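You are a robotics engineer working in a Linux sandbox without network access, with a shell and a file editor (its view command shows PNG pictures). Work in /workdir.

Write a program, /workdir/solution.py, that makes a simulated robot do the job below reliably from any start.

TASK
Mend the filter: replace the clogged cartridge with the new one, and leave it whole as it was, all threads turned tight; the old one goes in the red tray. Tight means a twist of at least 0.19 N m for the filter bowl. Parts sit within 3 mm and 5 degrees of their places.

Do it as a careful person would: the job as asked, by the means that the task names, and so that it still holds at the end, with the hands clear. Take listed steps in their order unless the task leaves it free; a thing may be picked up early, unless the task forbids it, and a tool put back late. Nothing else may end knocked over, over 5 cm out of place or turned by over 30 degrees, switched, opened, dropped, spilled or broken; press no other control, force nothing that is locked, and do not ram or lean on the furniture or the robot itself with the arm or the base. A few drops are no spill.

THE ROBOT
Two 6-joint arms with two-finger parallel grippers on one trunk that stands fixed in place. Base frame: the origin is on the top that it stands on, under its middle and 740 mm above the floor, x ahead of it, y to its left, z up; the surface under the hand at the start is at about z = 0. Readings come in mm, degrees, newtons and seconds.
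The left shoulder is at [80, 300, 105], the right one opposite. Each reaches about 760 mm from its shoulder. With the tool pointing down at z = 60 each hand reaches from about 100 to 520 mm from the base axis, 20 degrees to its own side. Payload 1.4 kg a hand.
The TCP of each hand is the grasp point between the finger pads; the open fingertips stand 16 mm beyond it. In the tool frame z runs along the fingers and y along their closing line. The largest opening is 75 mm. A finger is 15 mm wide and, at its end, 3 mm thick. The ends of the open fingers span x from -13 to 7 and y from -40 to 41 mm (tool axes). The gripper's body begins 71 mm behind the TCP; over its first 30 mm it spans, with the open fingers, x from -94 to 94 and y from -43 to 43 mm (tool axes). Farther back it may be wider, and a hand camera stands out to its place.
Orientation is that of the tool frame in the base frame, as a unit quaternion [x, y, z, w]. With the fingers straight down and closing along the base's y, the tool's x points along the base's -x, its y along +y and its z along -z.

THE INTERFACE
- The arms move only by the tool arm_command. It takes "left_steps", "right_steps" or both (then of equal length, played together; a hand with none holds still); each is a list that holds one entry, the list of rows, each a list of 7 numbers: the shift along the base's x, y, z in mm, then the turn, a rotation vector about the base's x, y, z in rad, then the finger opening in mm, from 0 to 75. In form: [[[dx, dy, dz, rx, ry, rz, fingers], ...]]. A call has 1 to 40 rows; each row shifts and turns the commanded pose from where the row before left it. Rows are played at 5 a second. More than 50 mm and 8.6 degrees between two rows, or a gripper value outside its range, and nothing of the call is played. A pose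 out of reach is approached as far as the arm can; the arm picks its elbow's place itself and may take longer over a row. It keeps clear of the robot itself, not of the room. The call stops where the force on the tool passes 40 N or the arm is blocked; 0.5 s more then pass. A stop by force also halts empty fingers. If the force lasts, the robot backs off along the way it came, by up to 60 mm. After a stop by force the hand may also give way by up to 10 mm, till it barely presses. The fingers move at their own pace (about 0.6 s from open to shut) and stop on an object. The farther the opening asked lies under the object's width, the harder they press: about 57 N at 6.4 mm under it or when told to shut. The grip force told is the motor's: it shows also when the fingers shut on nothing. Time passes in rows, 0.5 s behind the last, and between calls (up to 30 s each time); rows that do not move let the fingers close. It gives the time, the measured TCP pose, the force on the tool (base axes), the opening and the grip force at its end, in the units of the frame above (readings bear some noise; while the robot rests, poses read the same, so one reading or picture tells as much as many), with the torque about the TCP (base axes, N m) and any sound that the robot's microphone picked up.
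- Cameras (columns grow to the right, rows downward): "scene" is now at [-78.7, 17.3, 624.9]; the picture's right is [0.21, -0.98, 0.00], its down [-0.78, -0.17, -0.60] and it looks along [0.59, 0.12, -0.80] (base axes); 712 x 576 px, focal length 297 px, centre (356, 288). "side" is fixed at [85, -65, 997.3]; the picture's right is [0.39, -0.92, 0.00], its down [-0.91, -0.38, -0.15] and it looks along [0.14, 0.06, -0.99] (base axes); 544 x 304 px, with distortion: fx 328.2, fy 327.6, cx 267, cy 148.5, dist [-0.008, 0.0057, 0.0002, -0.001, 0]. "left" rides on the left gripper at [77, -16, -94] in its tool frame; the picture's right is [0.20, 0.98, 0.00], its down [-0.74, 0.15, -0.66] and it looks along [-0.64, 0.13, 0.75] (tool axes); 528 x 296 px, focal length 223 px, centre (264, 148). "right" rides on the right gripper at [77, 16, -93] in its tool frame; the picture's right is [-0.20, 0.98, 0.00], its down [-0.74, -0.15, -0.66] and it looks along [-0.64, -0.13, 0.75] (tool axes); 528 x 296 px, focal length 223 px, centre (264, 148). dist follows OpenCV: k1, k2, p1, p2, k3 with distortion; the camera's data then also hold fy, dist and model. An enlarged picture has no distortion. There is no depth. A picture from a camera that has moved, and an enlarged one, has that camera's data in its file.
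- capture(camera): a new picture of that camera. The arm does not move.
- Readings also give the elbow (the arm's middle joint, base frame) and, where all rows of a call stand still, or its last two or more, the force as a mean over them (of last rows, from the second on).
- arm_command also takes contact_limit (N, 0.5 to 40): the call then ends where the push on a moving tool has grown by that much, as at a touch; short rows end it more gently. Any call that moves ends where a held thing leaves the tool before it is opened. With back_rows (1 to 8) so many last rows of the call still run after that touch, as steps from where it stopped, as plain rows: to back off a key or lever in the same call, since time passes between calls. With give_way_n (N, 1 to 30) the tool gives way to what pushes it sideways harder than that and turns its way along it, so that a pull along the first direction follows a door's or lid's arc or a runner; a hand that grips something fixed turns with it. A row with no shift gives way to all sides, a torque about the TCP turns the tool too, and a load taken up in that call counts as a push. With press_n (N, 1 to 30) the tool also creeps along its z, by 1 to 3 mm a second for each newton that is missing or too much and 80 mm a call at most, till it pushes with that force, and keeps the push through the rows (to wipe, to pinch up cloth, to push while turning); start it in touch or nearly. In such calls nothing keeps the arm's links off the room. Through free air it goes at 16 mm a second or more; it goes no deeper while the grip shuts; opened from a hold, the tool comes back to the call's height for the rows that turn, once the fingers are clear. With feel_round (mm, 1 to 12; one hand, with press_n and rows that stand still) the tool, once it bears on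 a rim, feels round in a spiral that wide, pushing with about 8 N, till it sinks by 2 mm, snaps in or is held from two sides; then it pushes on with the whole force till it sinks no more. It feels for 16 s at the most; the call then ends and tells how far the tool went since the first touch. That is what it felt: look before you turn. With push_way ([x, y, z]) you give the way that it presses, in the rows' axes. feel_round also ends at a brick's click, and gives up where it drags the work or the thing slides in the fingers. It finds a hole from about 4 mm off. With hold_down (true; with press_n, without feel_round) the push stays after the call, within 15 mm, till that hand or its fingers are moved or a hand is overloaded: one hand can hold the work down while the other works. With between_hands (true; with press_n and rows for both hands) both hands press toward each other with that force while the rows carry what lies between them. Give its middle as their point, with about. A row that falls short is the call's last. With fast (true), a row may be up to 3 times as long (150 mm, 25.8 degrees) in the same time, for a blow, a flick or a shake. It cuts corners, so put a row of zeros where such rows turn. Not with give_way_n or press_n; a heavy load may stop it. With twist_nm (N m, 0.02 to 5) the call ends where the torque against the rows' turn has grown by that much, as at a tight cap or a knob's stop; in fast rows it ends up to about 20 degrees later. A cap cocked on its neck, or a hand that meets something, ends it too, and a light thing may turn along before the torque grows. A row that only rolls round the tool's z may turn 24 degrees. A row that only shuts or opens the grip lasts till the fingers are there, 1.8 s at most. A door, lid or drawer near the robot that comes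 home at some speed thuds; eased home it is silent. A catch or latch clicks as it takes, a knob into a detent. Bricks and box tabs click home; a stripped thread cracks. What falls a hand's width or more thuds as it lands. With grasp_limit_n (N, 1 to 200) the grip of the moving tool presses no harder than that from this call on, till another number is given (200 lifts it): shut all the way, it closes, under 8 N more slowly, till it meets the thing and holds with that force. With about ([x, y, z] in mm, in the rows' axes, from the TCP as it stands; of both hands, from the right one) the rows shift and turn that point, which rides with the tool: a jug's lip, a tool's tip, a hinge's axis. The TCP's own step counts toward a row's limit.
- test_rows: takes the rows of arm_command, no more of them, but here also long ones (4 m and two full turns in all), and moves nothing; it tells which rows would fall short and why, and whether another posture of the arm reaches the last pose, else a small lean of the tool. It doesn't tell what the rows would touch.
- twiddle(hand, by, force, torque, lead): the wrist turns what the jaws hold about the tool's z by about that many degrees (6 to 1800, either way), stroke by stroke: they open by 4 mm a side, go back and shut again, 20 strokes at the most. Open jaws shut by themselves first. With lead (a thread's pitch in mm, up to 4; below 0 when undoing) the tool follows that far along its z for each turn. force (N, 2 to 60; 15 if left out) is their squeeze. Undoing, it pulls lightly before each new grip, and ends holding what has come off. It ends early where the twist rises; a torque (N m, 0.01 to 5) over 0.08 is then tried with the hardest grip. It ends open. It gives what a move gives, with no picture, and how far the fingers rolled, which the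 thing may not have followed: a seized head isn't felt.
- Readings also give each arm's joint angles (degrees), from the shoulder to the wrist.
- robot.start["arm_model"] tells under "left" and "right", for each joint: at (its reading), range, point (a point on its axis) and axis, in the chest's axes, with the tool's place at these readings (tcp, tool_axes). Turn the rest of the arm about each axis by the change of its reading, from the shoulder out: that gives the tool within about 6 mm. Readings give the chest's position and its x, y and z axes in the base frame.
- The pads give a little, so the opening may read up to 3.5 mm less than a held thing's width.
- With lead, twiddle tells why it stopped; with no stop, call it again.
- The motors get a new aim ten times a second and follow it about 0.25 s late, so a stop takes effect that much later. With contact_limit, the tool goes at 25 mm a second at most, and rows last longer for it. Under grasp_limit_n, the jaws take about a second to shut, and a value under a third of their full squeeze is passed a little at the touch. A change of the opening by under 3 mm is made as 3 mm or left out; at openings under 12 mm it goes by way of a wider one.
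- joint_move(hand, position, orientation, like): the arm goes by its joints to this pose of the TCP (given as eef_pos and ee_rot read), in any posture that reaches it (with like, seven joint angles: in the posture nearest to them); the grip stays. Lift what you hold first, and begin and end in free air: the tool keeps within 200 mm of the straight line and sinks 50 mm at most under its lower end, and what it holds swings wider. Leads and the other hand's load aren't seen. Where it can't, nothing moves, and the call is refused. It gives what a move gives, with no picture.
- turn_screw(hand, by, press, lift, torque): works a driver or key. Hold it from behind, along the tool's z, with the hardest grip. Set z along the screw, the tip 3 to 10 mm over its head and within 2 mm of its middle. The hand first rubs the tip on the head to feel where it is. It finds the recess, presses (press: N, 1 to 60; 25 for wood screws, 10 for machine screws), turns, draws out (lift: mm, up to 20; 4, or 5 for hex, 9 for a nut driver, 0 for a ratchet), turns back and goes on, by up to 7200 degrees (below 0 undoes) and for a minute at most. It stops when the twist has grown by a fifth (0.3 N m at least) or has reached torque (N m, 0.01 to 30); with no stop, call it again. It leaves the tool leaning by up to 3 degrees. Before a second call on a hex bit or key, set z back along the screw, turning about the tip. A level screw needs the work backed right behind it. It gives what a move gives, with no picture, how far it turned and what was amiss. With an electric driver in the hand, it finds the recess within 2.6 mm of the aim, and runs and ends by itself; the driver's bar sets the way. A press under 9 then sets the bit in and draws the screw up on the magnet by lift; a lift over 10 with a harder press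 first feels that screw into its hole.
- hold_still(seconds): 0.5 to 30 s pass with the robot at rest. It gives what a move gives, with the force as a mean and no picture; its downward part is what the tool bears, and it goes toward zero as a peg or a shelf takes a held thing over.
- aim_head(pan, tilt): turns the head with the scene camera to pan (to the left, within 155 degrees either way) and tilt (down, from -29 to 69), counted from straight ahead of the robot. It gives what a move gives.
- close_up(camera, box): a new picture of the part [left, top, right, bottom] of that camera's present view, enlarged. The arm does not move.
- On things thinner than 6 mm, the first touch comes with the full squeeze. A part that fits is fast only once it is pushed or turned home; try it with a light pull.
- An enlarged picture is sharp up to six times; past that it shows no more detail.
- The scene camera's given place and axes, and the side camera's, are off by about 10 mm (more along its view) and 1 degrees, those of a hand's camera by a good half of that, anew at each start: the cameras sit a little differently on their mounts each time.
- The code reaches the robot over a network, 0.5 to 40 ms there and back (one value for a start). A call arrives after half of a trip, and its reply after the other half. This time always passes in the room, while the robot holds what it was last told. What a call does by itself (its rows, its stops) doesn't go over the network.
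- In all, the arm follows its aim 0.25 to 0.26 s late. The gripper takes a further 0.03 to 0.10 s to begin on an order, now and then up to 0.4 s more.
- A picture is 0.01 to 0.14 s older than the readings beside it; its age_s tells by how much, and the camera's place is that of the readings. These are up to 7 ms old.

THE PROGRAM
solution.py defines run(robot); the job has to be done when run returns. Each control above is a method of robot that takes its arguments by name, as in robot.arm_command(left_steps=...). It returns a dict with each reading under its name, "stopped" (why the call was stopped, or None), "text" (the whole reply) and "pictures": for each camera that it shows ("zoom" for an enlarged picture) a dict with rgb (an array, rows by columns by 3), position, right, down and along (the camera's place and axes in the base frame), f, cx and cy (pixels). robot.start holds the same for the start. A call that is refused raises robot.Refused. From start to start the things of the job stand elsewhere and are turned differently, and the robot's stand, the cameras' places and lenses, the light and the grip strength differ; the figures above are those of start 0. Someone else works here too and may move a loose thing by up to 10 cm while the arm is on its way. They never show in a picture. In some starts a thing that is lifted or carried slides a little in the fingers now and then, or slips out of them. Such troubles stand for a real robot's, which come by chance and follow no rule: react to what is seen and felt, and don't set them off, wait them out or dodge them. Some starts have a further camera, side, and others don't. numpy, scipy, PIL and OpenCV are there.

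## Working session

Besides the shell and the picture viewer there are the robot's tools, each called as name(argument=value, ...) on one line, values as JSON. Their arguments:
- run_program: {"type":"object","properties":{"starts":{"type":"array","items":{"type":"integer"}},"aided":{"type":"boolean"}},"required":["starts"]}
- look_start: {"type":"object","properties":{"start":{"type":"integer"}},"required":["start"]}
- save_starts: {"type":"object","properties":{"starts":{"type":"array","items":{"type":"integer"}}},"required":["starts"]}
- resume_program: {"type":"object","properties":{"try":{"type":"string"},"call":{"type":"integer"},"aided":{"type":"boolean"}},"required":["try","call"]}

Start 0 reads:
t: 0.0
left_eef_pos: [397.5, 296.6, 107.5]
left_ee_rot: [0.0, 1.0, -0.002, -0.011]
left_contact_force: [-0.2, 0.1, 0.1]
left_wrist_torque: [0.02, -0.02, 0.01]
left_grip_width: 75.0
left_gripper_force: 0.1
left_joint angles: [0.4, 25.8, 0.0, 77.0, 78.5, 89.8, 0.4]
left_elbow: [195.0, 299.1, 342.9]
right_eef_pos: [396.9, -296.5, 118.7]
right_ee_rot: [-0.001, 1.0, 0.003, -0.017]
right_contact_force: [-0.8, -0.3, 0.3]
right_wrist_torque: [0.03, 0.01, -0.01]
right_grip_width: 75.0
right_gripper_force: 0.1
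right_joint angles: [0.4, 26.5, 0.0, 73.6, 81.9, 89.7, 0.3]
right_elbow: [197.9, -299.0, 341.0]
chest position: [0.1, -0.1, 105.0]
chest axes: [[1.0, 0.0, 0.0], [0.0, 1.0, 0.0], [0.0, 0.0, 1.0]]
head pan, tilt: [12.0, 53.1]
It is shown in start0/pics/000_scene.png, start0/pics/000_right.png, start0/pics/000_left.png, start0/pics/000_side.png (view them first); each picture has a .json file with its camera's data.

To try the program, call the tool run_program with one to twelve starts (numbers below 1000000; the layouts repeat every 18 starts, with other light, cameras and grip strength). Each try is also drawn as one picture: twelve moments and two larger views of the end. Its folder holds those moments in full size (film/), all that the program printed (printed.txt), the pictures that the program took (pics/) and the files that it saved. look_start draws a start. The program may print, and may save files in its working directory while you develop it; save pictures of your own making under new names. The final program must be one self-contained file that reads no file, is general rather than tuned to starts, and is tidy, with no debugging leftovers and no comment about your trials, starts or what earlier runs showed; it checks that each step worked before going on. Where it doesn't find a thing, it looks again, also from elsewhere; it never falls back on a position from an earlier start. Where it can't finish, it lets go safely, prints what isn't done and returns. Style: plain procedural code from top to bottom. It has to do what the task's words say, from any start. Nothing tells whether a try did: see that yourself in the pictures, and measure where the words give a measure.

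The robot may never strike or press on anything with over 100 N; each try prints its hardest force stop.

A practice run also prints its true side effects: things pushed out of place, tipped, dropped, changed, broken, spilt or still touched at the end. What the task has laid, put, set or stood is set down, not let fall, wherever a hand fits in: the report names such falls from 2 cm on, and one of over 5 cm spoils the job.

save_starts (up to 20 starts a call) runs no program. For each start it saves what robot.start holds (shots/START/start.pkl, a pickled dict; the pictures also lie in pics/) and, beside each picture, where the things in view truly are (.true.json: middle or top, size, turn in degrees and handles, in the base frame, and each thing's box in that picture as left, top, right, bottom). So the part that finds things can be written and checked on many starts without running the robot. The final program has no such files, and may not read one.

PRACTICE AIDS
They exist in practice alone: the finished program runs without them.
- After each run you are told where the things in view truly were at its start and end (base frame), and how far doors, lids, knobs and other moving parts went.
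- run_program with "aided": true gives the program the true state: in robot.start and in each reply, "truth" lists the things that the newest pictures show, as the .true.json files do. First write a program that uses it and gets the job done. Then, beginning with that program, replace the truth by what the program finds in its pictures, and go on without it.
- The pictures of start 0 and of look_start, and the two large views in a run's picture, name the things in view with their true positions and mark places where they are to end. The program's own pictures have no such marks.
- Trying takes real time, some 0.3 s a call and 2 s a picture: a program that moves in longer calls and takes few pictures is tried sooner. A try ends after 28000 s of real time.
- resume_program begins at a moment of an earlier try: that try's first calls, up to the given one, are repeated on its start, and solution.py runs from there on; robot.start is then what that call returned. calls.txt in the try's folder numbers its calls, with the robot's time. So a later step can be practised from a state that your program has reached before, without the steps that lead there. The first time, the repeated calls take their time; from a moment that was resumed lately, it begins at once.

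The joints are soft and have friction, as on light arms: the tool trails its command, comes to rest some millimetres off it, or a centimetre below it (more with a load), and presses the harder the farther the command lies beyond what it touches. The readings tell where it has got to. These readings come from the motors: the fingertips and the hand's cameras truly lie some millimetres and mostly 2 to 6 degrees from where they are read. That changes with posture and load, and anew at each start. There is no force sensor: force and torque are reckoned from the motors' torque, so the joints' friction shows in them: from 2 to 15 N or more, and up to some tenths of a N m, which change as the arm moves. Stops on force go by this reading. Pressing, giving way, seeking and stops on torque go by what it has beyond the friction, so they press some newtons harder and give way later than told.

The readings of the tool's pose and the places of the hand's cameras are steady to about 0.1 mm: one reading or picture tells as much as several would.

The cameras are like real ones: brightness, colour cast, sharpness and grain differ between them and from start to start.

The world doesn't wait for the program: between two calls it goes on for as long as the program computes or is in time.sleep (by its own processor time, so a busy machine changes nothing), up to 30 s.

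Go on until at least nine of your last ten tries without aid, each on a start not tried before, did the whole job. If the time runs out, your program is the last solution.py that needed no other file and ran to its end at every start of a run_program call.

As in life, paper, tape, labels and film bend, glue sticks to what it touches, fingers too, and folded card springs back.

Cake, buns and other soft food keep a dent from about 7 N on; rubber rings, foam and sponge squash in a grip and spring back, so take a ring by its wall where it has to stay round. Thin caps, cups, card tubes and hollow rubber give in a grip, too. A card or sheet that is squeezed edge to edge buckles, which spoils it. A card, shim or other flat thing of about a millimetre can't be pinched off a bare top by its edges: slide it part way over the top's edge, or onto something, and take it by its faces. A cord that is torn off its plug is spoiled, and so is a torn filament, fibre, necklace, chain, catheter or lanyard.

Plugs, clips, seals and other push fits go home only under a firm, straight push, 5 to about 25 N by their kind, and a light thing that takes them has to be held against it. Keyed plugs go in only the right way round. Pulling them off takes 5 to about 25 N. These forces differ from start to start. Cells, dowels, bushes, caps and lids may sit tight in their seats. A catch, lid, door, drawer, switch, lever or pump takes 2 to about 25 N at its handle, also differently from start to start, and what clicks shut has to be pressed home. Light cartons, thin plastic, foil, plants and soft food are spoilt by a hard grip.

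```bash
cd /workdir; ls -laR . | head -50; cat start0/pics/*.json; nproc; free -g; python3 --version
```

```text
.:
total 16
drwxr-xr-x  4 agent agent 4096 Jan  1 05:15 .
drwxr-xr-x 22 root  root  4096 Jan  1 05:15 ..
drwxr-xr-x  2 agent agent 4096 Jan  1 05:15 pics
drwxr-xr-x  3 agent agent 4096 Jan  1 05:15 start0

./pics:
total 8
drwxr-xr-x 2 agent agent 4096 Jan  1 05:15 .
drwxr-xr-x 4 agent agent 4096 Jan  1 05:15 ..

./start0:
total 12
drwxr-xr-x 3 agent agent 4096 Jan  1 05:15 .
drwxr-xr-x 4 agent agent 4096 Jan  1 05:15 ..
drwxr-xr-x 2 agent agent 4096 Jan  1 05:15 pics

./start0/pics:
total 1244
drwxr-xr-x 2 agent agent   4096 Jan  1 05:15 .
drwxr-xr-x 3 agent agent   4096 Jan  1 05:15 ..
-rw-r--r-- 1 agent agent    196 Jan  1  1970 000_left.json
-rw-r--r-- 1 agent agent 214544 Jan  1  1970 000_left.png
-rw-r--r-- 1 agent agent    198 Jan  1  1970 000_right.json
-rw-r--r-- 1 agent agent 228469 Jan  1  1970 000_right.png
-rw-r--r-- 1 agent agent    194 Jan  1  1970 000_scene.json
-rw-r--r-- 1 agent agent 563202 Jan  1  1970 000_scene.png
-rw-r--r-- 1 agent agent    271 Jan  1  1970 000_side.json
-rw-r--r-- 1 agent agent 234302 Jan  1  1970 000_side.png
{"position": [322.3, 279.9, 202.5], "right": [-0.2029, 0.9792, -0.0004], "down": [0.7536, 0.1564, 0.6385], "along": [0.6253, 0.1292, -0.7696], "f": 223.0, "cx": 264.0, "cy": 148.0, "age_s": 0.034}{"position": [323.8, -280.8, 214.5], "right": [0.2018, 0.9794, -0.0035], "down": [0.7616, -0.1546, 0.6293], "along": [0.6157, -0.1297, -0.7772], "f": 223.0, "cx": 264.0, "cy": 148.0, "age_s": 0.036}{"position": [-78.7, 17.3, 624.9], "right": [0.2077, -0.9782, 0.0], "down": [-0.7822, -0.1661, -0.6005], "along": [0.5874, 0.1247, -0.7996], "f": 296.8, "cx": 356.0, "cy": 288.0, "age_s": 0.051}{"position": [85.0, -65.0, 997.3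], "right": [0.3889, -0.9213, 0.0], "down": [-0.9102, -0.3842, -0.1549], "along": [0.1427, 0.0602, -0.9879], "f": 328.2, "cx": 267.0, "cy": 148.5, "fy": 327.6, "dist": [-0.008, 0.0057, 0.0002, -0.001, 0], "model": "radial", "age_s": 0.048}2
               total        used        free      shared  buff/cache   available
Mem:               3           0           3           0           0           3
Swap:              0           0           0
Python 3.13.15
```

View /workdir/start0/pics/000_scene.png

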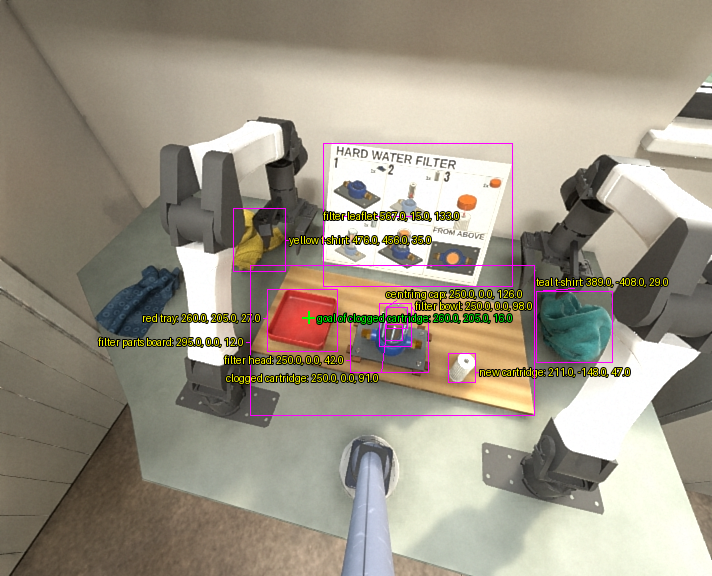

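View /workdir/start0/pics/000_right.png

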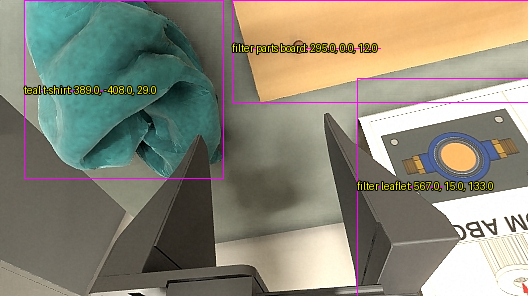

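View /workdir/start0/pics/000_left.png

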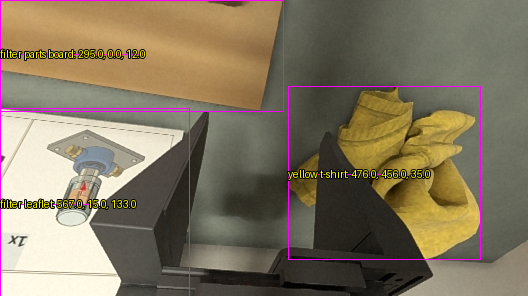

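View /workdir/start0/pics/000_side.png

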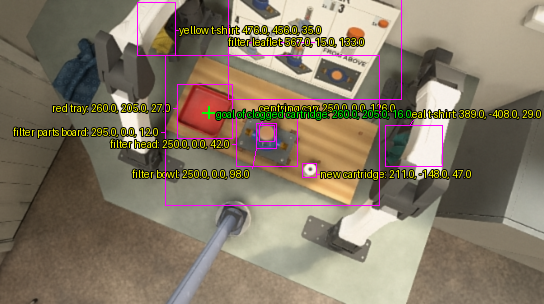

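save_starts(starts=[0,1,2,3,4,5,6,7,8,9,10,11,12,13,14,15,16,17])

```text
shots/0: start.pkl, pics/000_scene.true.json, pics/000_right.true.json, pics/000_left.true.json, pics/000_side.true.json
shots/1: start.pkl, pics/000_scene.true.json, pics/000_right.true.json, pics/000_left.true.json, pics/000_side.true.json
shots/2: start.pkl, pics/000_scene.true.json, pics/000_right.true.json, pics/000_left.true.json, pics/000_side.true.json
shots/3: start.pkl, pics/000_scene.true.json, pics/000_right.true.json, pics/000_left.true.json, pics/000_side.true.json
shots/4: start.pkl, pics/000_scene.true.json, pics/000_right.true.json, pics/000_left.true.json, pics/000_side.true.json
shots/5: start.pkl, pics/000_scene.true.json, pics/000_right.true.json, pics/000_left.true.json, pics/000_side.true.json
shots/6: start.pkl, pics/000_scene.true.json, pics/000_right.true.json, pics/000_left.true.json, pics/000_side.true.json
shots/7: start.pkl, pics/000_scene.true.json, pics/000_right.true.json, pics/000_left.true.json, pics/000_side.true.json
shots/8: start.pkl, pics/000_scene.true.json, pics/000_right.true.json, pics/000_left.true.json, pics/000_side.true.json
shots/9: start.pkl, pics/000_scene.true.json, pics/000_right.true.json, pics/000_left.true.json, pics/000_side.true.json
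shots/10: start.pkl, pics/000_scene.true.json, pics/000_right.true.json, pics/000_left.true.json, pics/000_side.true.json
shots/11: start.pkl, pics/000_scene.true.json, pics/000_right.true.json, pics/000_left.true.json, pics/000_side.true.json
shots/12: start.pkl, pics/000_scene.true.json, pics/000_right.true.json, pics/000_left.true.json, pics/000_side.true.json
shots/13: start.pkl, pics/000_scene.true.json, pics/000_right.true.json, pics/000_left.true.json, pics/000_side.true.json
shots/14: start.pkl, pics/000_scene.true.json, pics/000_right.true.json, pics/000_left.true.json, pics/000_side.true.json
shots/15: start.pkl, pics/000_scene.true.json, pics/000_right.true.json, pics/000_left.true.json, pics/000_side.true.json
shots/16: start.pkl, pics/000_scene.true.json, pics/000_right.true.json, pics/000_left.true.json, pics/000_side.true.json
shots/17: start.pkl, pics/000_scene.true.json, pics/000_right.true.json, pics/000_left.true.json, pics/000_side.true.json
```

```bash
cd /workdir; ls -R shots | head -40; cat shots/0/pics/*scene*.true.json; python3 -c "
import pickle
d=pickle.load(open('shots/0/start.pkl','rb'))
for k,v in d.items():
    if k=='pictures':
        for c,p in v.items(): print(c,{a:(b if a!='rgb' else b.shape) for a,b in p.items()})
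    else: print(k,v)
"; pip list 2>/dev/null
```

```text
shots:
0
1
10
11
12
13
14
15
16
17
2
3
4
5
6
7
8
9

shots/0:
pics
start.pkl

shots/0/pics:
000_left.json
000_left.png
000_left.true.json
000_right.json
000_right.png
000_right.true.json
000_scene.json
000_scene.png
000_scene.true.json
000_side.json
000_side.png
000_side.true.json

shots/1:
pics
{"time_s": 0.0, "things": [{"name": "new cartridge", "centre": [211.0, -148.0, 47.0], "size": [32.0, 32.0, 70.0], "yaw": 58.0, "tilt": 0, "foot_top_z": [12.0, 82.0], "box": [448, 353, 475, 382]}, {"name": "centring cap", "centre": [250.0, 0.0, 126.0], "size": [40.0, 40.0, 16.0], "yaw": -90.0, "tilt": 0, "foot_top_z": [118.0, 134.0], "box": [386, 307, 407, 328]}, {"name": "filter bowl", "centre": [250.0, 0.0, 98.0], "size": [56.0, 56.0, 82.0], "yaw": -90.0, "tilt": 0, "foot_top_z": [57.0, 138.0], "box": [379, 303, 411, 346]}, {"name": "clogged cartridge", "centre": [250.0, 0.0, 91.0], "size": [32.0, 32.0, 70.0], "yaw": -90.0, "tilt": 0, "foot_top_z": [56.0, 126.0], "box": [385, 324, 402, 340]}, {"name": "scrap tray", "top": [260.0, 205.0, 16.0], "size": [124.0, 124.0], "yaw": -90.0}, {"name": "teal t-shirt", "centre": [389.0, -408.0, 29.0], "corners": [[297.0, -415.0, 34.0], [416.0, -507.0, 4.0], [491.0, -375.0, 4.0], [371.0, -333.0, 47.0]], "top_z": 97.0, "own_corners": [[443.0, -392.0, 1.0], [431.0, -455.0, 1.0], [397.0, -508.0, 2.0], [344.0, -392.0, 1.0]], "lies_open": 0.21, "neck": [394.0, -462.0, 27.0], "box": [536, 291, 612, 362]}, {"name": "red tray", "centre": [260.0, 205.0, 27.0], "size": [130.0, 130.0, 30.0], "yaw": -90.0, "tilt": 0, "foot_top_z": [12.0, 42.0], "box": [267, 289, 337, 351]}, {"name": "yellow t-shirt", "centre": [476.0, 456.0, 35.0], "corners": [[390.0, 398.0, 4.0], [523.0, 355.0, 10.0], [569.0, 496.0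, 10.0], [394.0, 534.0, 8.0]], "top_z": 112.0, "own_corners": [[572.0, 470.0, 2.0], [485.0, 490.0, 2.0], [400.0, 523.0, 1.0], [515.0, 369.0, 1.0]], "lies_open": 0.22, "neck": [390.0, 406.0, 9.0], "box": [233, 208, 285, 271]}, {"name": "filter leaflet", "centre": [567.0, 15.0, 133.0], "size": [420.0, 193.0, 265.0], "yaw": -89.0, "tilt": 0, "foot_top_z": [0.0, 265.0], "box": [323, 143, 512, 286]}, {"name": "filter parts board", "centre": [295.0, 0.0, 12.0], "size": [600.0, 260.0, 24.0], "yaw": -90.0, "tilt": 0, "foot_top_z": [0.0, 24.0], "box": [250, 265, 534, 415]}, {"name": "filter head", "centre": [250.0, 0.0, 42.0], "size": [160.0, 100.0, 60.0], "yaw": -90.0, "tilt": 0, "foot_top_z": [12.0, 72.0], "box": [350, 317, 428, 372]}]}stopped None
text t: 0.0
left_eef_pos: [397.5, 296.6, 107.5]
left_ee_rot: [0.0, 1.0, -0.002, -0.011]
left_contact_force: [-0.2, 0.1, 0.1]
left_wrist_torque: [0.02, -0.02, 0.01]
left_grip_width: 75.0
left_gripper_force: 0.1
left_joint angles: [0.4, 25.8, 0.0, 77.0, 78.5, 89.8, 0.4]
left_elbow: [195.0, 299.1, 342.9]
right_eef_pos: [396.9, -296.5, 118.7]
right_ee_rot: [-0.001, 1.0, 0.003, -0.017]
right_contact_force: [-0.8, -0.3, 0.3]
right_wrist_torque: [0.03, 0.01, -0.01]
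right_grip_width: 75.0
right_gripper_force: 0.1
right_joint angles: [0.4, 26.5, 0.0, 73.6, 81.9, 89.7, 0.3]
right_elbow: [197.9, -299.0, 341.0]
chest position: [0.1, -0.1, 105.0]
chest axes: [[1.0, 0.0, 0.0], [0.0, 1.0, 0.0], [0.0, 0.0, 1.0]]
head pan, tilt: [12.0, 53.1]
t 0.0
left_eef_pos [397.5, 296.6, 107.5]
left_ee_rot [0.0, 1.0, -0.002, -0.011]
left_contact_force [-0.2, 0.1, 0.1]
left_wrist_torque [0.02, -0.02, 0.01]
left_grip_width 75.0
left_gripper_force 0.1
left_joint angles [0.4, 25.8, 0.0, 77.0, 78.5, 89.8, 0.4]
left_elbow [195.0, 299.1, 342.9]
right_eef_pos [396.9, -296.5, 118.7]
right_ee_rot [-0.001, 1.0, 0.003, -0.017]
right_contact_force [-0.8, -0.3, 0.3]
right_wrist_torque [0.03, 0.01, -0.01]
right_grip_width 75.0
right_gripper_force 0.1
right_joint angles [0.4, 26.5, 0.0, 73.6, 81.9, 89.7, 0.3]
right_elbow [197.9, -299.0, 341.0]
chest position [0.1, -0.1, 105.0]
chest axes [[1.0, 0.0, 0.0], [0.0, 1.0, 0.0], [0.0, 0.0, 1.0]]
head pan, tilt [12.0, 53.1]
scene {'position': array([-78.7,  17.3, 624.9]), 'right': array([ 0.2077, -0.9782,  0.    ]), 'down': array([-0.7822, -0.1661, -0.6005]), 'along': array([ 0.5874,  0.1247, -0.7996]), 'f': 296.8, 'cx': 356.0, 'cy': 288.0, 'age_s': 0.051, 'rgb': (576, 712, 3)}
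right {'position': array([ 323.8, -280.8,  214.5]), 'right': array([ 0.2018,  0.9794, -0.0035]), 'down': array([ 0.7616, -0.1546,  0.6293]), 'along': array([ 0.6157, -0.1297, -0.7772]), 'f': 223.0, 'cx': 264.0, 'cy': 148.0, 'age_s': 0.036, 'rgb': (296, 528, 3)}
left {'position': array([322.3, 279.9, 202.5]), 'right': array([-2.029e-01,  9.792e-01, -4.000e-04]), 'down': array([0.7536, 0.1564, 0.6385]), 'along': array([ 0.6253,  0.1292, -0.7696]), 'f': 223.0, 'cx': 264.0, 'cy': 148.0, 'age_s': 0.034, 'rgb': (296, 528, 3)}
side {'position': array([ 85. , -65. , 997.3]), 'right': array([ 0.3889, -0.9213,  0.    ]), 'down': array([-0.9102, -0.3842, -0.1549]), 'along': array([ 0.1427,  0.0602, -0.9879]), 'f': 328.2, 'cx': 267.0, 'cy': 148.5, 'fy': 327.6, 'dist': array([-0.008 ,  0.0057,  0.0002, -0.001 ,  0.    ]), 'model': 'radial', 'age_s': 0.048, 'rgb': (304, 544, 3)}
arm_model {'left': {'at': [0.41, 25.84, 0.01, 76.99, 78.51, 89.76, 0.4], 'range': [[-148.0, 173.0], [-88.0, 118.0], [0.0, 0.0], [2.0, 175.0], [-88.0, 88.0], [2.0, 178.0], [-118.0, 118.0]], 'point': [[60.0, 300.0, -40.9], [80.0, 299.8, 0.0], [80.0, 299.8, 0.0], [195.1, 299.0, 237.6], [447.3, 297.2, 241.7], [485.0, 297.0, 166.8], [444.7, 297.1, 132.5]], 'axis': [[0.0, 0.0, -1.0], [0.0071, 1.0, 0.0], [0.0, 0.0, 0.0], [0.0071, 1.0, 0.0], [0.0071, 1.0, 0.0], [0.9997, -0.0071, -0.0235], [0.0235, 0.0041, 0.9997]], 'slides': [False, False, False, False, False, False, False], 'tcp': [397.6, 296.6, 2.5], 'tool_axes': [[-0.9997, 0.0, 0.0235], [0.0, 1.0, -0.0041], [-0.0235, -0.0041, -0.9997]]}, 'right': {'at': [0.4, 26.51, 0.0, 73.63, 81.91, 89.7, 0.34], 'range': [[-148.0, 173.0], [-88.0, 118.0], [0.0, 0.0], [2.0, 175.0], [-88.0, 88.0], [2.0, 178.0], [-118.0, 118.0]], 'point': [[60.0, -300.0, -40.9], [80.0, -299.8, 0.0],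 [80.0, -299.8, 0.0], [197.8, -299.0, 236.3], [449.6, -297.3, 252.2], [486.4, -297.1, 176.8], [445.7, -297.2, 143.0]], 'axis': [[0.0, 0.0, 1.0], [-0.0069, 1.0, 0.0], [0.0, 0.0, 0.0], [-0.0069, 1.0, 0.0], [-0.0069, 1.0, 0.0], [-0.9993, -0.0069, 0.0357], [-0.0357, 0.0049, -0.9994]], 'slides': [False, False, False, False, False, False, False], 'tcp': [397.0, -296.6, 13.6], 'tool_axes': [[-0.9994, -0.001, 0.0357], [-0.0008, 1.0, 0.0049], [-0.0357, 0.0049, -0.9994]]}}
```

```bash
cd /workdir; python3 -c "
import json,pickle
for s in range(18):
    d=pickle.load(open(f'shots/{s}/start.pkl','rb'))
    th={}
    import glob
    for f in glob.glob(f'shots/{s}/pics/*.true.json'):
        for t in json.load(open(f))['things']: th[t['name']]=t
    print('---',s, list(d['pictures']), d['pictures']['scene']['position'], d['pictures']['scene']['f'], d['pictures']['scene']['rgb'].shape, d['head pan, tilt'], d['left_eef_pos'], d['right_eef_pos'], d['chest position'])
    for n,t in th.items():
        print('   ',n,t.get('centre',t.get('top')),t.get('size'),t.get('yaw'),t.get('foot_top_z'))
"; python3 -m pip list 2>/dev/null; python3 -c "import cv2, scipy, numpy; print(cv2.__version__, scipy.__version__, numpy.__version__)"
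```

```text
--- 0 ['scene', 'right', 'left', 'side'] [-78.7  17.3 624.9] 296.8 (576, 712, 3) [12.0, 53.1] [397.5, 296.6, 107.5] [396.9, -296.5, 118.7] [0.1, -0.1, 105.0]
    new cartridge [211.0, -148.0, 47.0] [32.0, 32.0, 70.0] 58.0 [12.0, 82.0]
    centring cap [250.0, 0.0, 126.0] [40.0, 40.0, 16.0] -90.0 [118.0, 134.0]
    filter bowl [250.0, 0.0, 98.0] [56.0, 56.0, 82.0] -90.0 [57.0, 138.0]
    clogged cartridge [250.0, 0.0, 91.0] [32.0, 32.0, 70.0] -90.0 [56.0, 126.0]
    scrap tray [260.0, 205.0, 16.0] [124.0, 124.0] -90.0 None
    teal t-shirt [389.0, -408.0, 29.0] None None None
    red tray [260.0, 205.0, 27.0] [130.0, 130.0, 30.0] -90.0 [12.0, 42.0]
    yellow t-shirt [476.0, 456.0, 35.0] None None None
    filter leaflet [567.0, 15.0, 133.0] [420.0, 193.0, 265.0] -89.0 [0.0, 265.0]
    filter parts board [295.0, 0.0, 12.0] [600.0, 260.0, 24.0] -90.0 [0.0, 24.0]
    filter head [250.0, 0.0, 42.0] [160.0, 100.0, 60.0] -90.0 [12.0, 72.0]
--- 1 ['scene', 'right', 'left', 'side'] [-85.2   1.4 616.1] 369.6 (576, 712, 3) [1.1, 59.5] [395.2, 296.5, 119.0] [396.8, -297.4, 124.1] [0.1, 0.1, 104.8]
    new cartridge [303.0, -250.0, 47.0] [32.0, 32.0, 70.0] -54.0 [12.0, 82.0]
    centring cap [300.0, 0.0, 126.0] [40.0, 40.0, 16.0] -90.0 [118.0, 134.0]
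    filter bowl [300.0, 0.0, 98.0] [56.0, 56.0, 82.0] -90.0 [57.0, 138.0]
    clogged cartridge [300.0, 0.0, 91.0] [32.0, 32.0, 70.0] -90.0 [56.0, 126.0]
    scrap tray [310.0, 205.0, 16.0] [124.0, 124.0] -90.0 None
    teal t-shirt [439.0, -408.0, 29.0] None None None
    red tray [310.0, 205.0, 27.0] [130.0, 130.0, 30.0] -90.0 [12.0, 42.0]
    yellow t-shirt [526.0, 456.0, 35.0] None None None
    filter parts board [345.0, 0.0, 12.0] [600.0, 260.0, 24.0] -90.0 [0.0, 24.0]
    filter head [300.0, 0.0, 42.0] [160.0, 100.0, 60.0] -90.0 [12.0, 72.0]
    filter leaflet [620.0, 16.0, 133.0] [420.0, 193.0, 265.0] -87.0 [0.0, 265.0]
--- 2 ['scene', 'right', 'left', 'side'] [-77.3 -15.1 626.1] 301.3 (576, 712, 3) [-10.4, 52.3] [397.1, 296.4, 111.0] [395.6, -296.0, 119.7] [-0.1, -0.2, 105.2]
    new cartridge [328.0, -241.0, 47.0] [32.0, 32.0, 70.0] -56.0 [12.0, 82.0]
    centring cap [300.0, -50.0, 126.0] [40.0, 40.0, 16.0] -90.0 [118.0, 134.0]
    filter bowl [300.0, -50.0, 98.0] [56.0, 56.0, 82.0] -90.0 [57.0, 138.0]
    clogged cartridge [300.0, -50.0, 91.0] [32.0, 32.0, 70.0] -90.0 [56.0, 126.0]
    scrap tray [310.0, 155.0, 16.0] [124.0, 124.0] -90.0 None
    yellow t-shirt [526.0, 406.0, 35.0] None None None
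    red tray [310.0, 155.0, 27.0] [130.0, 130.0, 30.0] -90.0 [12.0, 42.0]
    teal t-shirt [439.0, -458.0, 29.0] None None None
    filter parts board [345.0, -50.0, 12.0] [600.0, 260.0, 24.0] -90.0 [0.0, 24.0]
    filter head [300.0, -50.0, 42.0] [160.0, 100.0, 60.0] -90.0 [12.0, 72.0]
    filter leaflet [608.0, -49.0, 133.0] [420.0, 193.0, 265.0] -85.0 [0.0, 265.0]
--- 3 ['scene', 'right', 'left', 'side'] [-86.3   3.9 615.1] 298.9 (576, 712, 3) [3.1, 60.3] [397.5, 297.1, 113.7] [395.2, -296.7, 121.8] [0.1, -0.0, 105.1]
    new cartridge [155.0, -82.0, 15.0] [32.0, 32.0, 70.0] 83.0 [-4.0, 35.0]
    centring cap [300.0, 0.0, 126.0] [40.0, 40.0, 16.0] -90.0 [118.0, 134.0]
    filter bowl [300.0, 0.0, 98.0] [56.0, 56.0, 82.0] -90.0 [57.0, 138.0]
    clogged cartridge [300.0, 0.0, 91.0] [32.0, 32.0, 70.0] -90.0 [56.0, 126.0]
    scrap tray [310.0, 205.0, 16.0] [124.0, 124.0] -90.0 None
    teal t-shirt [439.0, -408.0, 29.0] None None None
    red tray [310.0, 205.0, 27.0] [130.0, 130.0, 30.0] -90.0 [12.0, 42.0]
    yellow t-shirt [526.0, 456.0, 35.0] None None None
    filter parts board [345.0, 0.0, 12.0] [600.0, 260.0, 24.0] -90.0 [0.0, 24.0]
    filter head [300.0, 0.0, 42.0] [160.0, 100.0, 60.0] -90.0 [12.0, 72.0]
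    filter leaflet [612.0, 9.0, 133.0] [420.0, 193.0, 265.0] -87.0 [0.0, 265.0]
--- 4 ['scene', 'right', 'left', 'side'] [-72.3  -6.  631.1] 295.5 (576, 712, 3) [-3.9, 48.9] [396.5, 296.3, 103.2] [397.0, -296.8, 118.5] [-0.0, -0.0, 104.9]
    new cartridge [191.0, -172.0, 47.0] [32.0, 32.0, 70.0] -142.0 [12.0, 82.0]
    centring cap [250.0, -50.0, 126.0] [40.0, 40.0, 16.0] -90.0 [118.0, 134.0]
    filter bowl [250.0, -50.0, 98.0] [56.0, 56.0, 82.0] -90.0 [57.0, 138.0]
    clogged cartridge [250.0, -50.0, 91.0] [32.0, 32.0, 70.0] -90.0 [56.0, 126.0]
    scrap tray [260.0, 155.0, 16.0] [124.0, 124.0] -90.0 None
    yellow t-shirt [476.0, 406.0, 35.0] None None None
    teal t-shirt [389.0, -458.0, 29.0] None None None
    red tray [260.0, 155.0, 27.0] [130.0, 130.0, 30.0] -90.0 [12.0, 42.0]
    filter parts board [295.0, -50.0, 12.0] [600.0, 260.0, 24.0] -90.0 [0.0, 24.0]
    filter leaflet [572.0, -61.0, 133.0] [420.0, 193.0, 265.0] -92.0 [0.0, 265.0]
    filter head [250.0, -50.0, 42.0] [160.0, 100.0, 60.0] -90.0 [12.0, 72.0]
--- 5 ['scene', 'right', 'left', 'side'] [-75.8  15.2 627.9] 355.9 (576, 712, 3) [10.3, 51.1] [392.8, 296.7, 110.7] [397.9, -296.8, 117.7] [-0.2, -0.0, 105.0]
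    new cartridge [343.0, -153.0, 47.0] [32.0, 32.0, 70.0] 153.0 [12.0, 82.0]
    centring cap [250.0, -50.0, 126.0] [40.0, 40.0, 16.0] -90.0 [118.0, 134.0]
    filter bowl [250.0, -50.0, 98.0] [56.0, 56.0, 82.0] -90.0 [57.0, 138.0]
    clogged cartridge [250.0, -50.0, 91.0] [32.0, 32.0, 70.0] -90.0 [56.0, 126.0]
    scrap tray [260.0, 155.0, 16.0] [124.0, 124.0] -90.0 None
    yellow t-shirt [476.0, 406.0, 35.0] None None None
    teal t-shirt [389.0, -458.0, 29.0] None None None
    red tray [260.0, 155.0, 27.0] [130.0, 130.0, 30.0] -90.0 [12.0, 42.0]
    filter parts board [295.0, -50.0, 12.0] [600.0, 260.0, 24.0] -90.0 [0.0, 24.0]
    filter leaflet [572.0, -48.0, 133.0] [420.0, 193.0, 265.0] -87.0 [0.0, 265.0]
    filter head [250.0, -50.0, 42.0] [160.0, 100.0, 60.0] -90.0 [12.0, 72.0]
--- 6 ['scene', 'right', 'left', 'side'] [-90.5  15.9 612.8] 344.2 (576, 712, 3) [12.8, 62.1] [398.4, 296.1, 108.9] [397.5, -296.3, 117.8] [-0.3, 0.0, 105.1]
    new cartridge [259.0, -150.0, 47.0] [32.0, 32.0, 70.0] -80.0 [12.0, 82.0]
    centring cap [300.0, 0.0, 126.0] [40.0, 40.0, 16.0] -90.0 [118.0, 134.0]
    filter bowl [300.0, 0.0, 98.0] [56.0, 56.0, 82.0] -90.0 [57.0, 138.0]
    clogged cartridge [300.0, 0.0, 91.0] [32.0, 32.0, 70.0] -90.0 [56.0, 126.0]
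    scrap tray [310.0, 205.0, 16.0] [124.0, 124.0] -90.0 None
    teal t-shirt [439.0, -408.0, 29.0] None None None
    red tray [310.0, 205.0, 27.0] [130.0, 130.0, 30.0] -90.0 [12.0, 42.0]
    yellow t-shirt [526.0, 456.0, 35.0] None None None
    filter parts board [345.0, 0.0, 12.0] [600.0, 260.0, 24.0] -90.0 [0.0, 24.0]
    filter head [300.0, 0.0, 42.0] [160.0, 100.0, 60.0] -90.0 [12.0, 72.0]
    filter leaflet [612.0, -3.0, 133.0] [420.0, 193.0, 265.0] -91.0 [0.0, 265.0]
--- 7 ['scene', 'right', 'left', 'side'] [-95.3 -10.  608. ] 276.1 (576, 712, 3) [-8.7, 66.1] [398.2, 296.7, 109.3] [397.5, -297.0, 117.9] [0.1, 0.1, 105.1]
    new cartridge [246.0, -207.0, 47.0] [32.0, 32.0, 70.0] 12.0 [12.0, 82.0]
    centring cap [250.0, 50.0, 126.0] [40.0, 40.0, 16.0] -90.0 [118.0, 134.0]
    filter bowl [250.0, 50.0, 98.0] [56.0, 56.0, 82.0] -90.0 [57.0, 138.0]
    clogged cartridge [250.0, 50.0, 91.0] [32.0, 32.0, 70.0] -90.0 [56.0, 126.0]
    scrap tray [260.0, 255.0, 16.0] [124.0, 124.0] -90.0 None
    teal t-shirt [389.0, -358.0, 29.0] None None None
    red tray [260.0, 255.0, 27.0] [130.0, 130.0, 30.0] -90.0 [12.0, 42.0]
    yellow t-shirt [476.0, 506.0, 35.0] None None None
    filter parts board [295.0, 50.0, 12.0] [600.0, 260.0, 24.0] -90.0 [0.0, 24.0]
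    filter head [250.0, 50.0, 42.0] [160.0, 100.0, 60.0] -90.0 [12.0, 72.0]
    filter leaflet [567.0, 43.0, 133.0] [420.0, 193.0, 265.0] -89.0 [0.0, 265.0]
--- 8 ['scene', 'right', 'left', 'side'] [-88.1   1.7 613.4] 358.8 (576, 712, 3) [1.3, 61.6] [398.6, 296.3, 108.7] [397.5, -297.3, 117.5] [0.0, 0.1, 105.2]
    new cartridge [168.0, -225.0, 47.0] [32.0, 32.0, 70.0] -125.0 [12.0, 82.0]
    centring cap [250.0, -50.0, 126.0] [40.0, 40.0, 16.0] -90.0 [118.0, 134.0]
    filter bowl [250.0, -50.0, 98.0] [56.0, 56.0, 82.0] -90.0 [57.0, 138.0]
    clogged cartridge [250.0, -50.0, 91.0] [32.0, 32.0, 70.0] -90.0 [56.0, 126.0]
    scrap tray [260.0, 155.0, 16.0] [124.0, 124.0] -90.0 None
    yellow t-shirt [476.0, 406.0, 35.0] None None None
    teal t-shirt [389.0, -458.0, 29.0] None None None
    red tray [260.0, 155.0, 27.0] [130.0, 130.0, 30.0] -90.0 [12.0, 42.0]
    filter leaflet [562.0, -69.0, 133.0] [420.0, 193.0, 265.0] -85.0 [0.0, 265.0]
    filter parts board [295.0, -50.0, 12.0] [600.0, 260.0, 24.0] -90.0 [0.0, 24.0]
    filter head [250.0, -50.0, 42.0] [160.0, 100.0, 60.0] -90.0 [12.0, 72.0]
--- 9 ['scene', 'right', 'left', 'side'] [-89.7 -17.1 613.8] 300.6 (576, 712, 3) [-13.7, 61.3] [394.6, 296.7, 113.3] [396.9, -296.5, 118.9] [-0.1, -0.1, 105.1]
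    new cartridge [167.0, -242.0, 47.0] [32.0, 32.0, 70.0] -33.0 [12.0, 82.0]
    centring cap [250.0, -50.0, 126.0] [40.0, 40.0, 16.0] -90.0 [118.0, 134.0]
    filter bowl [250.0, -50.0, 98.0] [56.0, 56.0, 82.0] -90.0 [57.0, 138.0]
    clogged cartridge [250.0, -50.0, 91.0] [32.0, 32.0, 70.0] -90.0 [56.0, 126.0]
    scrap tray [260.0, 155.0, 16.0] [124.0, 124.0] -90.0 None
    yellow t-shirt [476.0, 406.0, 35.0] None None None
    teal t-shirt [389.0, -458.0, 29.0] None None None
    red tray [260.0, 155.0, 27.0] [130.0, 130.0, 30.0] -90.0 [12.0, 42.0]
    filter parts board [295.0, -50.0, 12.0] [600.0, 260.0, 24.0] -90.0 [0.0, 24.0]
    filter head [250.0, -50.0, 42.0] [160.0, 100.0, 60.0] -90.0 [12.0, 72.0]
    filter leaflet [568.0, -30.0, 133.0] [420.0, 193.0, 265.0] -88.0 [0.0, 265.0]
--- 10 ['scene', 'right', 'left', 'side'] [-97.2 -13.5 607.1] 310.3 (576, 712, 3) [-12.2, 66.9] [398.4, 296.4, 109.6] [396.9, -296.2, 118.8] [-0.0, -0.1, 104.8]
    new cartridge [295.0, -272.0, 47.0] [32.0, 32.0, 70.0] 99.0 [12.0, 82.0]
    centring cap [250.0, -100.0, 126.0] [40.0, 40.0, 16.0] -90.0 [118.0, 134.0]
    filter bowl [250.0, -100.0, 98.0] [56.0, 56.0, 82.0] -90.0 [57.0, 138.0]
    clogged cartridge [250.0, -100.0, 91.0] [32.0, 32.0, 70.0] -90.0 [56.0, 126.0]
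    scrap tray [260.0, 105.0, 16.0] [124.0, 124.0] -90.0 None
    yellow t-shirt [476.0, 356.0, 35.0] None None None
    teal t-shirt [389.0, -508.0, 29.0] None None None
    filter parts board [295.0, -100.0, 12.0] [600.0, 260.0, 24.0] -90.0 [0.0, 24.0]
    red tray [260.0, 105.0, 27.0] [130.0, 130.0, 30.0] -90.0 [12.0, 42.0]
    filter leaflet [565.0, -94.0, 133.0] [420.0, 193.0, 265.0] -92.0 [0.0, 265.0]
    filter head [250.0, -100.0, 42.0] [160.0, 100.0, 60.0] -90.0 [12.0, 72.0]
--- 11 ['scene', 'right', 'left', 'side'] [-86.5  20.  617.4] 365.0 (576, 712, 3) [15.2, 58.5] [397.0, 296.2, 109.2] [398.0, -296.5, 116.9] [-0.2, 0.0, 104.9]
    new cartridge [387.0, -163.0, 47.0] [32.0, 32.0, 70.0] 82.0 [12.0, 82.0]
    centring cap [300.0, 0.0, 126.0] [40.0, 40.0, 16.0] -90.0 [118.0, 134.0]
    filter bowl [300.0, 0.0, 98.0] [56.0, 56.0, 82.0] -90.0 [57.0, 138.0]
    clogged cartridge [300.0, 0.0, 91.0] [32.0, 32.0, 70.0] -90.0 [56.0, 126.0]
    scrap tray [310.0, 205.0, 16.0] [124.0, 124.0] -90.0 None
    teal t-shirt [439.0, -408.0, 29.0] None None None
    red tray [310.0, 205.0, 27.0] [130.0, 130.0, 30.0] -90.0 [12.0, 42.0]
    yellow t-shirt [526.0, 456.0, 35.0] None None None
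    filter parts board [345.0, 0.0, 12.0] [600.0, 260.0, 24.0] -90.0 [0.0, 24.0]
    filter head [300.0, 0.0, 42.0] [160.0, 100.0, 60.0] -90.0 [12.0, 72.0]
    filter leaflet [620.0, -7.0, 133.0] [420.0, 193.0, 265.0] -92.0 [0.0, 265.0]
--- 12 ['scene', 'right', 'left', 'side'] [-84.4  -7.2 617.1] 305.6 (576, 712, 3) [-5.4, 58.7] [393.2, 295.7, 111.0] [397.7, -296.6, 118.0] [-0.0, -0.2, 105.1]
    new cartridge [218.0, -180.0, 47.0] [32.0, 32.0, 70.0] -71.0 [12.0, 82.0]
    centring cap [300.0, 0.0, 126.0] [40.0, 40.0, 16.0] -90.0 [118.0, 134.0]
    filter bowl [300.0, 0.0, 98.0] [56.0, 56.0, 82.0] -90.0 [57.0, 138.0]
    clogged cartridge [300.0, 0.0, 91.0] [32.0, 32.0, 70.0] -90.0 [56.0, 126.0]
    scrap tray [310.0, 205.0, 16.0] [124.0, 124.0] -90.0 None
    teal t-shirt [439.0, -408.0, 29.0] None None None
    red tray [310.0, 205.0, 27.0] [130.0, 130.0, 30.0] -90.0 [12.0, 42.0]
    yellow t-shirt [526.0, 456.0, 35.0] None None None
    filter parts board [345.0, 0.0, 12.0] [600.0, 260.0, 24.0] -90.0 [0.0, 24.0]
    filter head [300.0, 0.0, 42.0] [160.0, 100.0, 60.0] -90.0 [12.0, 72.0]
    filter leaflet [621.0, -19.0, 133.0] [420.0, 193.0, 265.0] -93.0 [0.0, 265.0]
--- 13 ['scene', 'right', 'left', 'side'] [-85.3  -8.7 616.4] 357.5 (576, 712, 3) [-6.7, 59.3] [397.2, 296.0, 110.9] [398.2, -296.1, 118.7] [0.1, 0.0, 105.0]
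    new cartridge [150.0, -200.0, 16.0] [32.0, 32.0, 70.0] 85.0 [-1.0, 33.0]
    centring cap [300.0, -50.0, 126.0] [40.0, 40.0, 16.0] -90.0 [118.0, 134.0]
    filter bowl [300.0, -50.0, 98.0] [56.0, 56.0, 82.0] -90.0 [57.0, 138.0]
    clogged cartridge [300.0, -50.0, 91.0] [32.0, 32.0, 70.0] -90.0 [56.0, 126.0]
    scrap tray [310.0, 155.0, 16.0] [124.0, 124.0] -90.0 None
    yellow t-shirt [526.0, 406.0, 35.0] None None None
    red tray [310.0, 155.0, 27.0] [130.0, 130.0, 30.0] -90.0 [12.0, 42.0]
    teal t-shirt [439.0, -458.0, 29.0] None None None
    filter parts board [345.0, -50.0, 12.0] [600.0, 260.0, 24.0] -90.0 [0.0, 24.0]
    filter head [300.0, -50.0, 42.0] [160.0, 100.0, 60.0] -90.0 [12.0, 72.0]
    filter leaflet [623.0, -50.0, 133.0] [420.0, 193.0, 265.0] -92.0 [0.0, 265.0]
--- 14 ['scene', 'right', 'left', 'side'] [-98.4  25.9 609.1] 367.1 (576, 712, 3) [22.8, 65.2] [397.1, 296.6, 110.8] [398.0, -297.0, 118.4] [0.1, 0.0, 105.1]
    new cartridge [242.0, -97.0, 47.0] [32.0, 32.0, 70.0] -29.0 [12.0, 82.0]
    centring cap [300.0, 50.0, 126.0] [40.0, 40.0, 16.0] -90.0 [118.0, 134.0]
    filter bowl [300.0, 50.0, 98.0] [56.0, 56.0, 82.0] -90.0 [57.0, 138.0]
    clogged cartridge [300.0, 50.0, 91.0] [32.0, 32.0, 70.0] -90.0 [56.0, 126.0]
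    scrap tray [310.0, 255.0, 16.0] [124.0, 124.0] -90.0 None
    teal t-shirt [439.0, -358.0, 29.0] None None None
    red tray [310.0, 255.0, 27.0] [130.0, 130.0, 30.0] -90.0 [12.0, 42.0]
    yellow t-shirt [526.0, 506.0, 35.0] None None None
    filter parts board [345.0, 50.0, 12.0] [600.0, 260.0, 24.0] -90.0 [0.0, 24.0]
    filter head [300.0, 50.0, 42.0] [160.0, 100.0, 60.0] -90.0 [12.0, 72.0]
    filter leaflet [626.0, 70.0, 133.0] [420.0, 193.0, 265.0] -92.0 [0.0, 265.0]
--- 15 ['scene', 'right', 'left', 'side'] [-93.8 -16.9 610.3] 273.4 (576, 712, 3) [-14.3, 64.1] [397.0, 296.1, 109.7] [397.7, -297.2, 117.2] [0.1, -0.2, 104.9]
    new cartridge [390.0, -94.0, 47.0] [32.0, 32.0, 70.0] 124.0 [12.0, 82.0]
    centring cap [300.0, -100.0, 126.0] [40.0, 40.0, 16.0] -90.0 [118.0, 134.0]
    filter bowl [300.0, -100.0, 98.0] [56.0, 56.0, 82.0] -90.0 [57.0, 138.0]
    clogged cartridge [300.0, -100.0, 91.0] [32.0, 32.0, 70.0] -90.0 [56.0, 126.0]
    scrap tray [310.0, 105.0, 16.0] [124.0, 124.0] -90.0 None
    yellow t-shirt [526.0, 356.0, 35.0] None None None
    red tray [310.0, 105.0, 27.0] [130.0, 130.0, 30.0] -90.0 [12.0, 42.0]
    filter parts board [345.0, -100.0, 12.0] [600.0, 260.0, 24.0] -90.0 [0.0, 24.0]
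    teal t-shirt [439.0, -508.0, 29.0] None None None
    filter head [300.0, -100.0, 42.0] [160.0, 100.0, 60.0] -90.0 [12.0, 72.0]
    filter leaflet [612.0, -104.0, 133.0] [420.0, 193.0, 265.0] -89.0 [0.0, 265.0]
--- 16 ['scene', 'right', 'left', 'side'] [-80.7  12.3 621.6] 274.2 (576, 712, 3) [8.9, 55.4] [397.5, 296.6, 108.8] [397.7, -298.0, 116.8] [0.1, 0.1, 105.1]
    new cartridge [321.0, -231.0, 47.0] [32.0, 32.0, 70.0] -40.0 [12.0, 82.0]
    centring cap [250.0, -100.0, 126.0] [40.0, 40.0, 16.0] -90.0 [118.0, 134.0]
    filter bowl [250.0, -100.0, 98.0] [56.0, 56.0, 82.0] -90.0 [57.0, 138.0]
    clogged cartridge [250.0, -100.0, 91.0] [32.0, 32.0, 70.0] -90.0 [56.0, 126.0]
    scrap tray [260.0, 105.0, 16.0] [124.0, 124.0] -90.0 None
    yellow t-shirt [476.0, 356.0, 35.0] None None None
    teal t-shirt [389.0, -508.0, 29.0] None None None
    filter parts board [295.0, -100.0, 12.0] [600.0, 260.0, 24.0] -90.0 [0.0, 24.0]
    red tray [260.0, 105.0, 27.0] [130.0, 130.0, 30.0] -90.0 [12.0, 42.0]
    filter head [250.0, -100.0, 42.0] [160.0, 100.0, 60.0] -90.0 [12.0, 72.0]
    filter leaflet [582.0, -94.0, 133.0] [420.0, 193.0, 265.0] -91.0 [0.0, 265.0]
--- 17 ['scene', 'right', 'left', 'side'] [-94.6  19.4 610.2] 308.7 (576, 712, 3) [16.5, 64.2] [394.6, 296.6, 110.6] [398.0, -296.7, 118.4] [-0.1, -0.0, 105.0]
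    new cartridge [220.0, -152.0, 47.0] [32.0, 32.0, 70.0] 103.0 [12.0, 82.0]
    centring cap [250.0, 0.0, 126.0] [40.0, 40.0, 16.0] -90.0 [118.0, 134.0]
    filter bowl [250.0, 0.0, 98.0] [56.0, 56.0, 82.0] -90.0 [57.0, 138.0]
    clogged cartridge [250.0, 0.0, 91.0] [32.0, 32.0, 70.0] -90.0 [56.0, 126.0]
    scrap tray [260.0, 205.0, 16.0] [124.0, 124.0] -90.0 None
    teal t-shirt [389.0, -408.0, 29.0] None None None
    red tray [260.0, 205.0, 27.0] [130.0, 130.0, 30.0] -90.0 [12.0, 42.0]
    yellow t-shirt [476.0, 456.0, 35.0] None None None
    filter leaflet [562.0, -17.0, 133.0] [420.0, 193.0, 265.0] -86.0 [0.0, 265.0]
    filter parts board [295.0, 0.0, 12.0] [600.0, 260.0, 24.0] -90.0 [0.0, 24.0]
    filter head [250.0, 0.0, 42.0] [160.0, 100.0, 60.0] -90.0 [12.0, 72.0]
4.12.0 1.16.1 2.3.5
```

```bash
cd /workdir; mkdir -p my; cat > my/mont.py <<'E'
import sys, cv2, numpy as np
def mont(files, out, cols=3, w=None):
    ims=[cv2.imread(f) if isinstance(f,str) else f for f in files]
    if w: ims=[cv2.resize(i,(w,int(i.shape[0]*w/i.shape[1])),interpolation=cv2.INTER_AREA if w<i.shape[1] else cv2.INTER_CUBIC) for i in ims]
    H=max(i.shape[0] for i in ims); W=max(i.shape[1] for i in ims)
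    rows=(len(ims)+cols-1)//cols
    M=np.zeros((rows*H,cols*W,3),np.uint8)
    for k,i in enumerate(ims):
        M[k//cols*H:k//cols*H+i.shape[0], k%cols*W:k%cols*W+i.shape[1]]=i
    cv2.imwrite(out,M)
if __name__=='__main__':
    mont(sys.argv[4:], sys.argv[1], int(sys.argv[2]), int(sys.argv[3]) or None)
E
python3 my/mont.py my/m.png 3 600 shots/{3,13,5,7,10,15}/pics/000_scene.png; grep -o '{"name": "new cartridge[^}]*}' shots/3/pics/000_scene.true.json shots/13/pics/000_scene.true.json
cat > solution.py <<'E'
import numpy as np
def proj(p, X):
    d=np.array(X)-p['position']
    return p['cx']+p['f']*d@p['right']/(d@p['along']), p['cy']+p['f']*d@p['down']/(d@p['along'])
def run(robot):
    s=robot.start
    print(s.keys())
    th={t['name']:t for t in s['truth']} if isinstance(s['truth'],list) else s['truth']
    print(s['truth'])
    p=s['pictures']['scene']
    r=robot.close_up(camera='scene', box=[323,140,515,290]); print(r['text']); print({k:v for k,v in r['pictures']['zoom'].items() if k!='rgb'}, r['pictures']['zoom']['rgb'].shape)
    r=robot.close_up(camera='scene', box=[335,285,455,385]); print(r['text']); print({k:v for k,v in r['pictures']['zoom'].items() if k!='rgb'}, r['pictures']['zoom']['rgb'].shape)
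    r=robot.close_up(camera='scene', box=[400,320,520,420])
    r=robot.close_up(camera='scene', box=[250,260,540,420])
    r=robot.close_up(camera='side', box=[222,110,312,170])
E
```

```text
shots/3/pics/000_scene.true.json:{"name": "new cartridge", "centre": [155.0, -82.0, 15.0], "size": [32.0, 32.0, 70.0], "yaw": 83.0, "tilt": 90, "foot_top_z": [-4.0, 35.0], "box": [391, 310, 409, 346]}
shots/13/pics/000_scene.true.json:{"name": "new cartridge", "centre": [150.0, -200.0, 16.0], "size": [32.0, 32.0, 70.0], "yaw": 85.0, "tilt": 90, "foot_top_z": [-1.0, 33.0], "box": [433, 314, 457, 357]}
```

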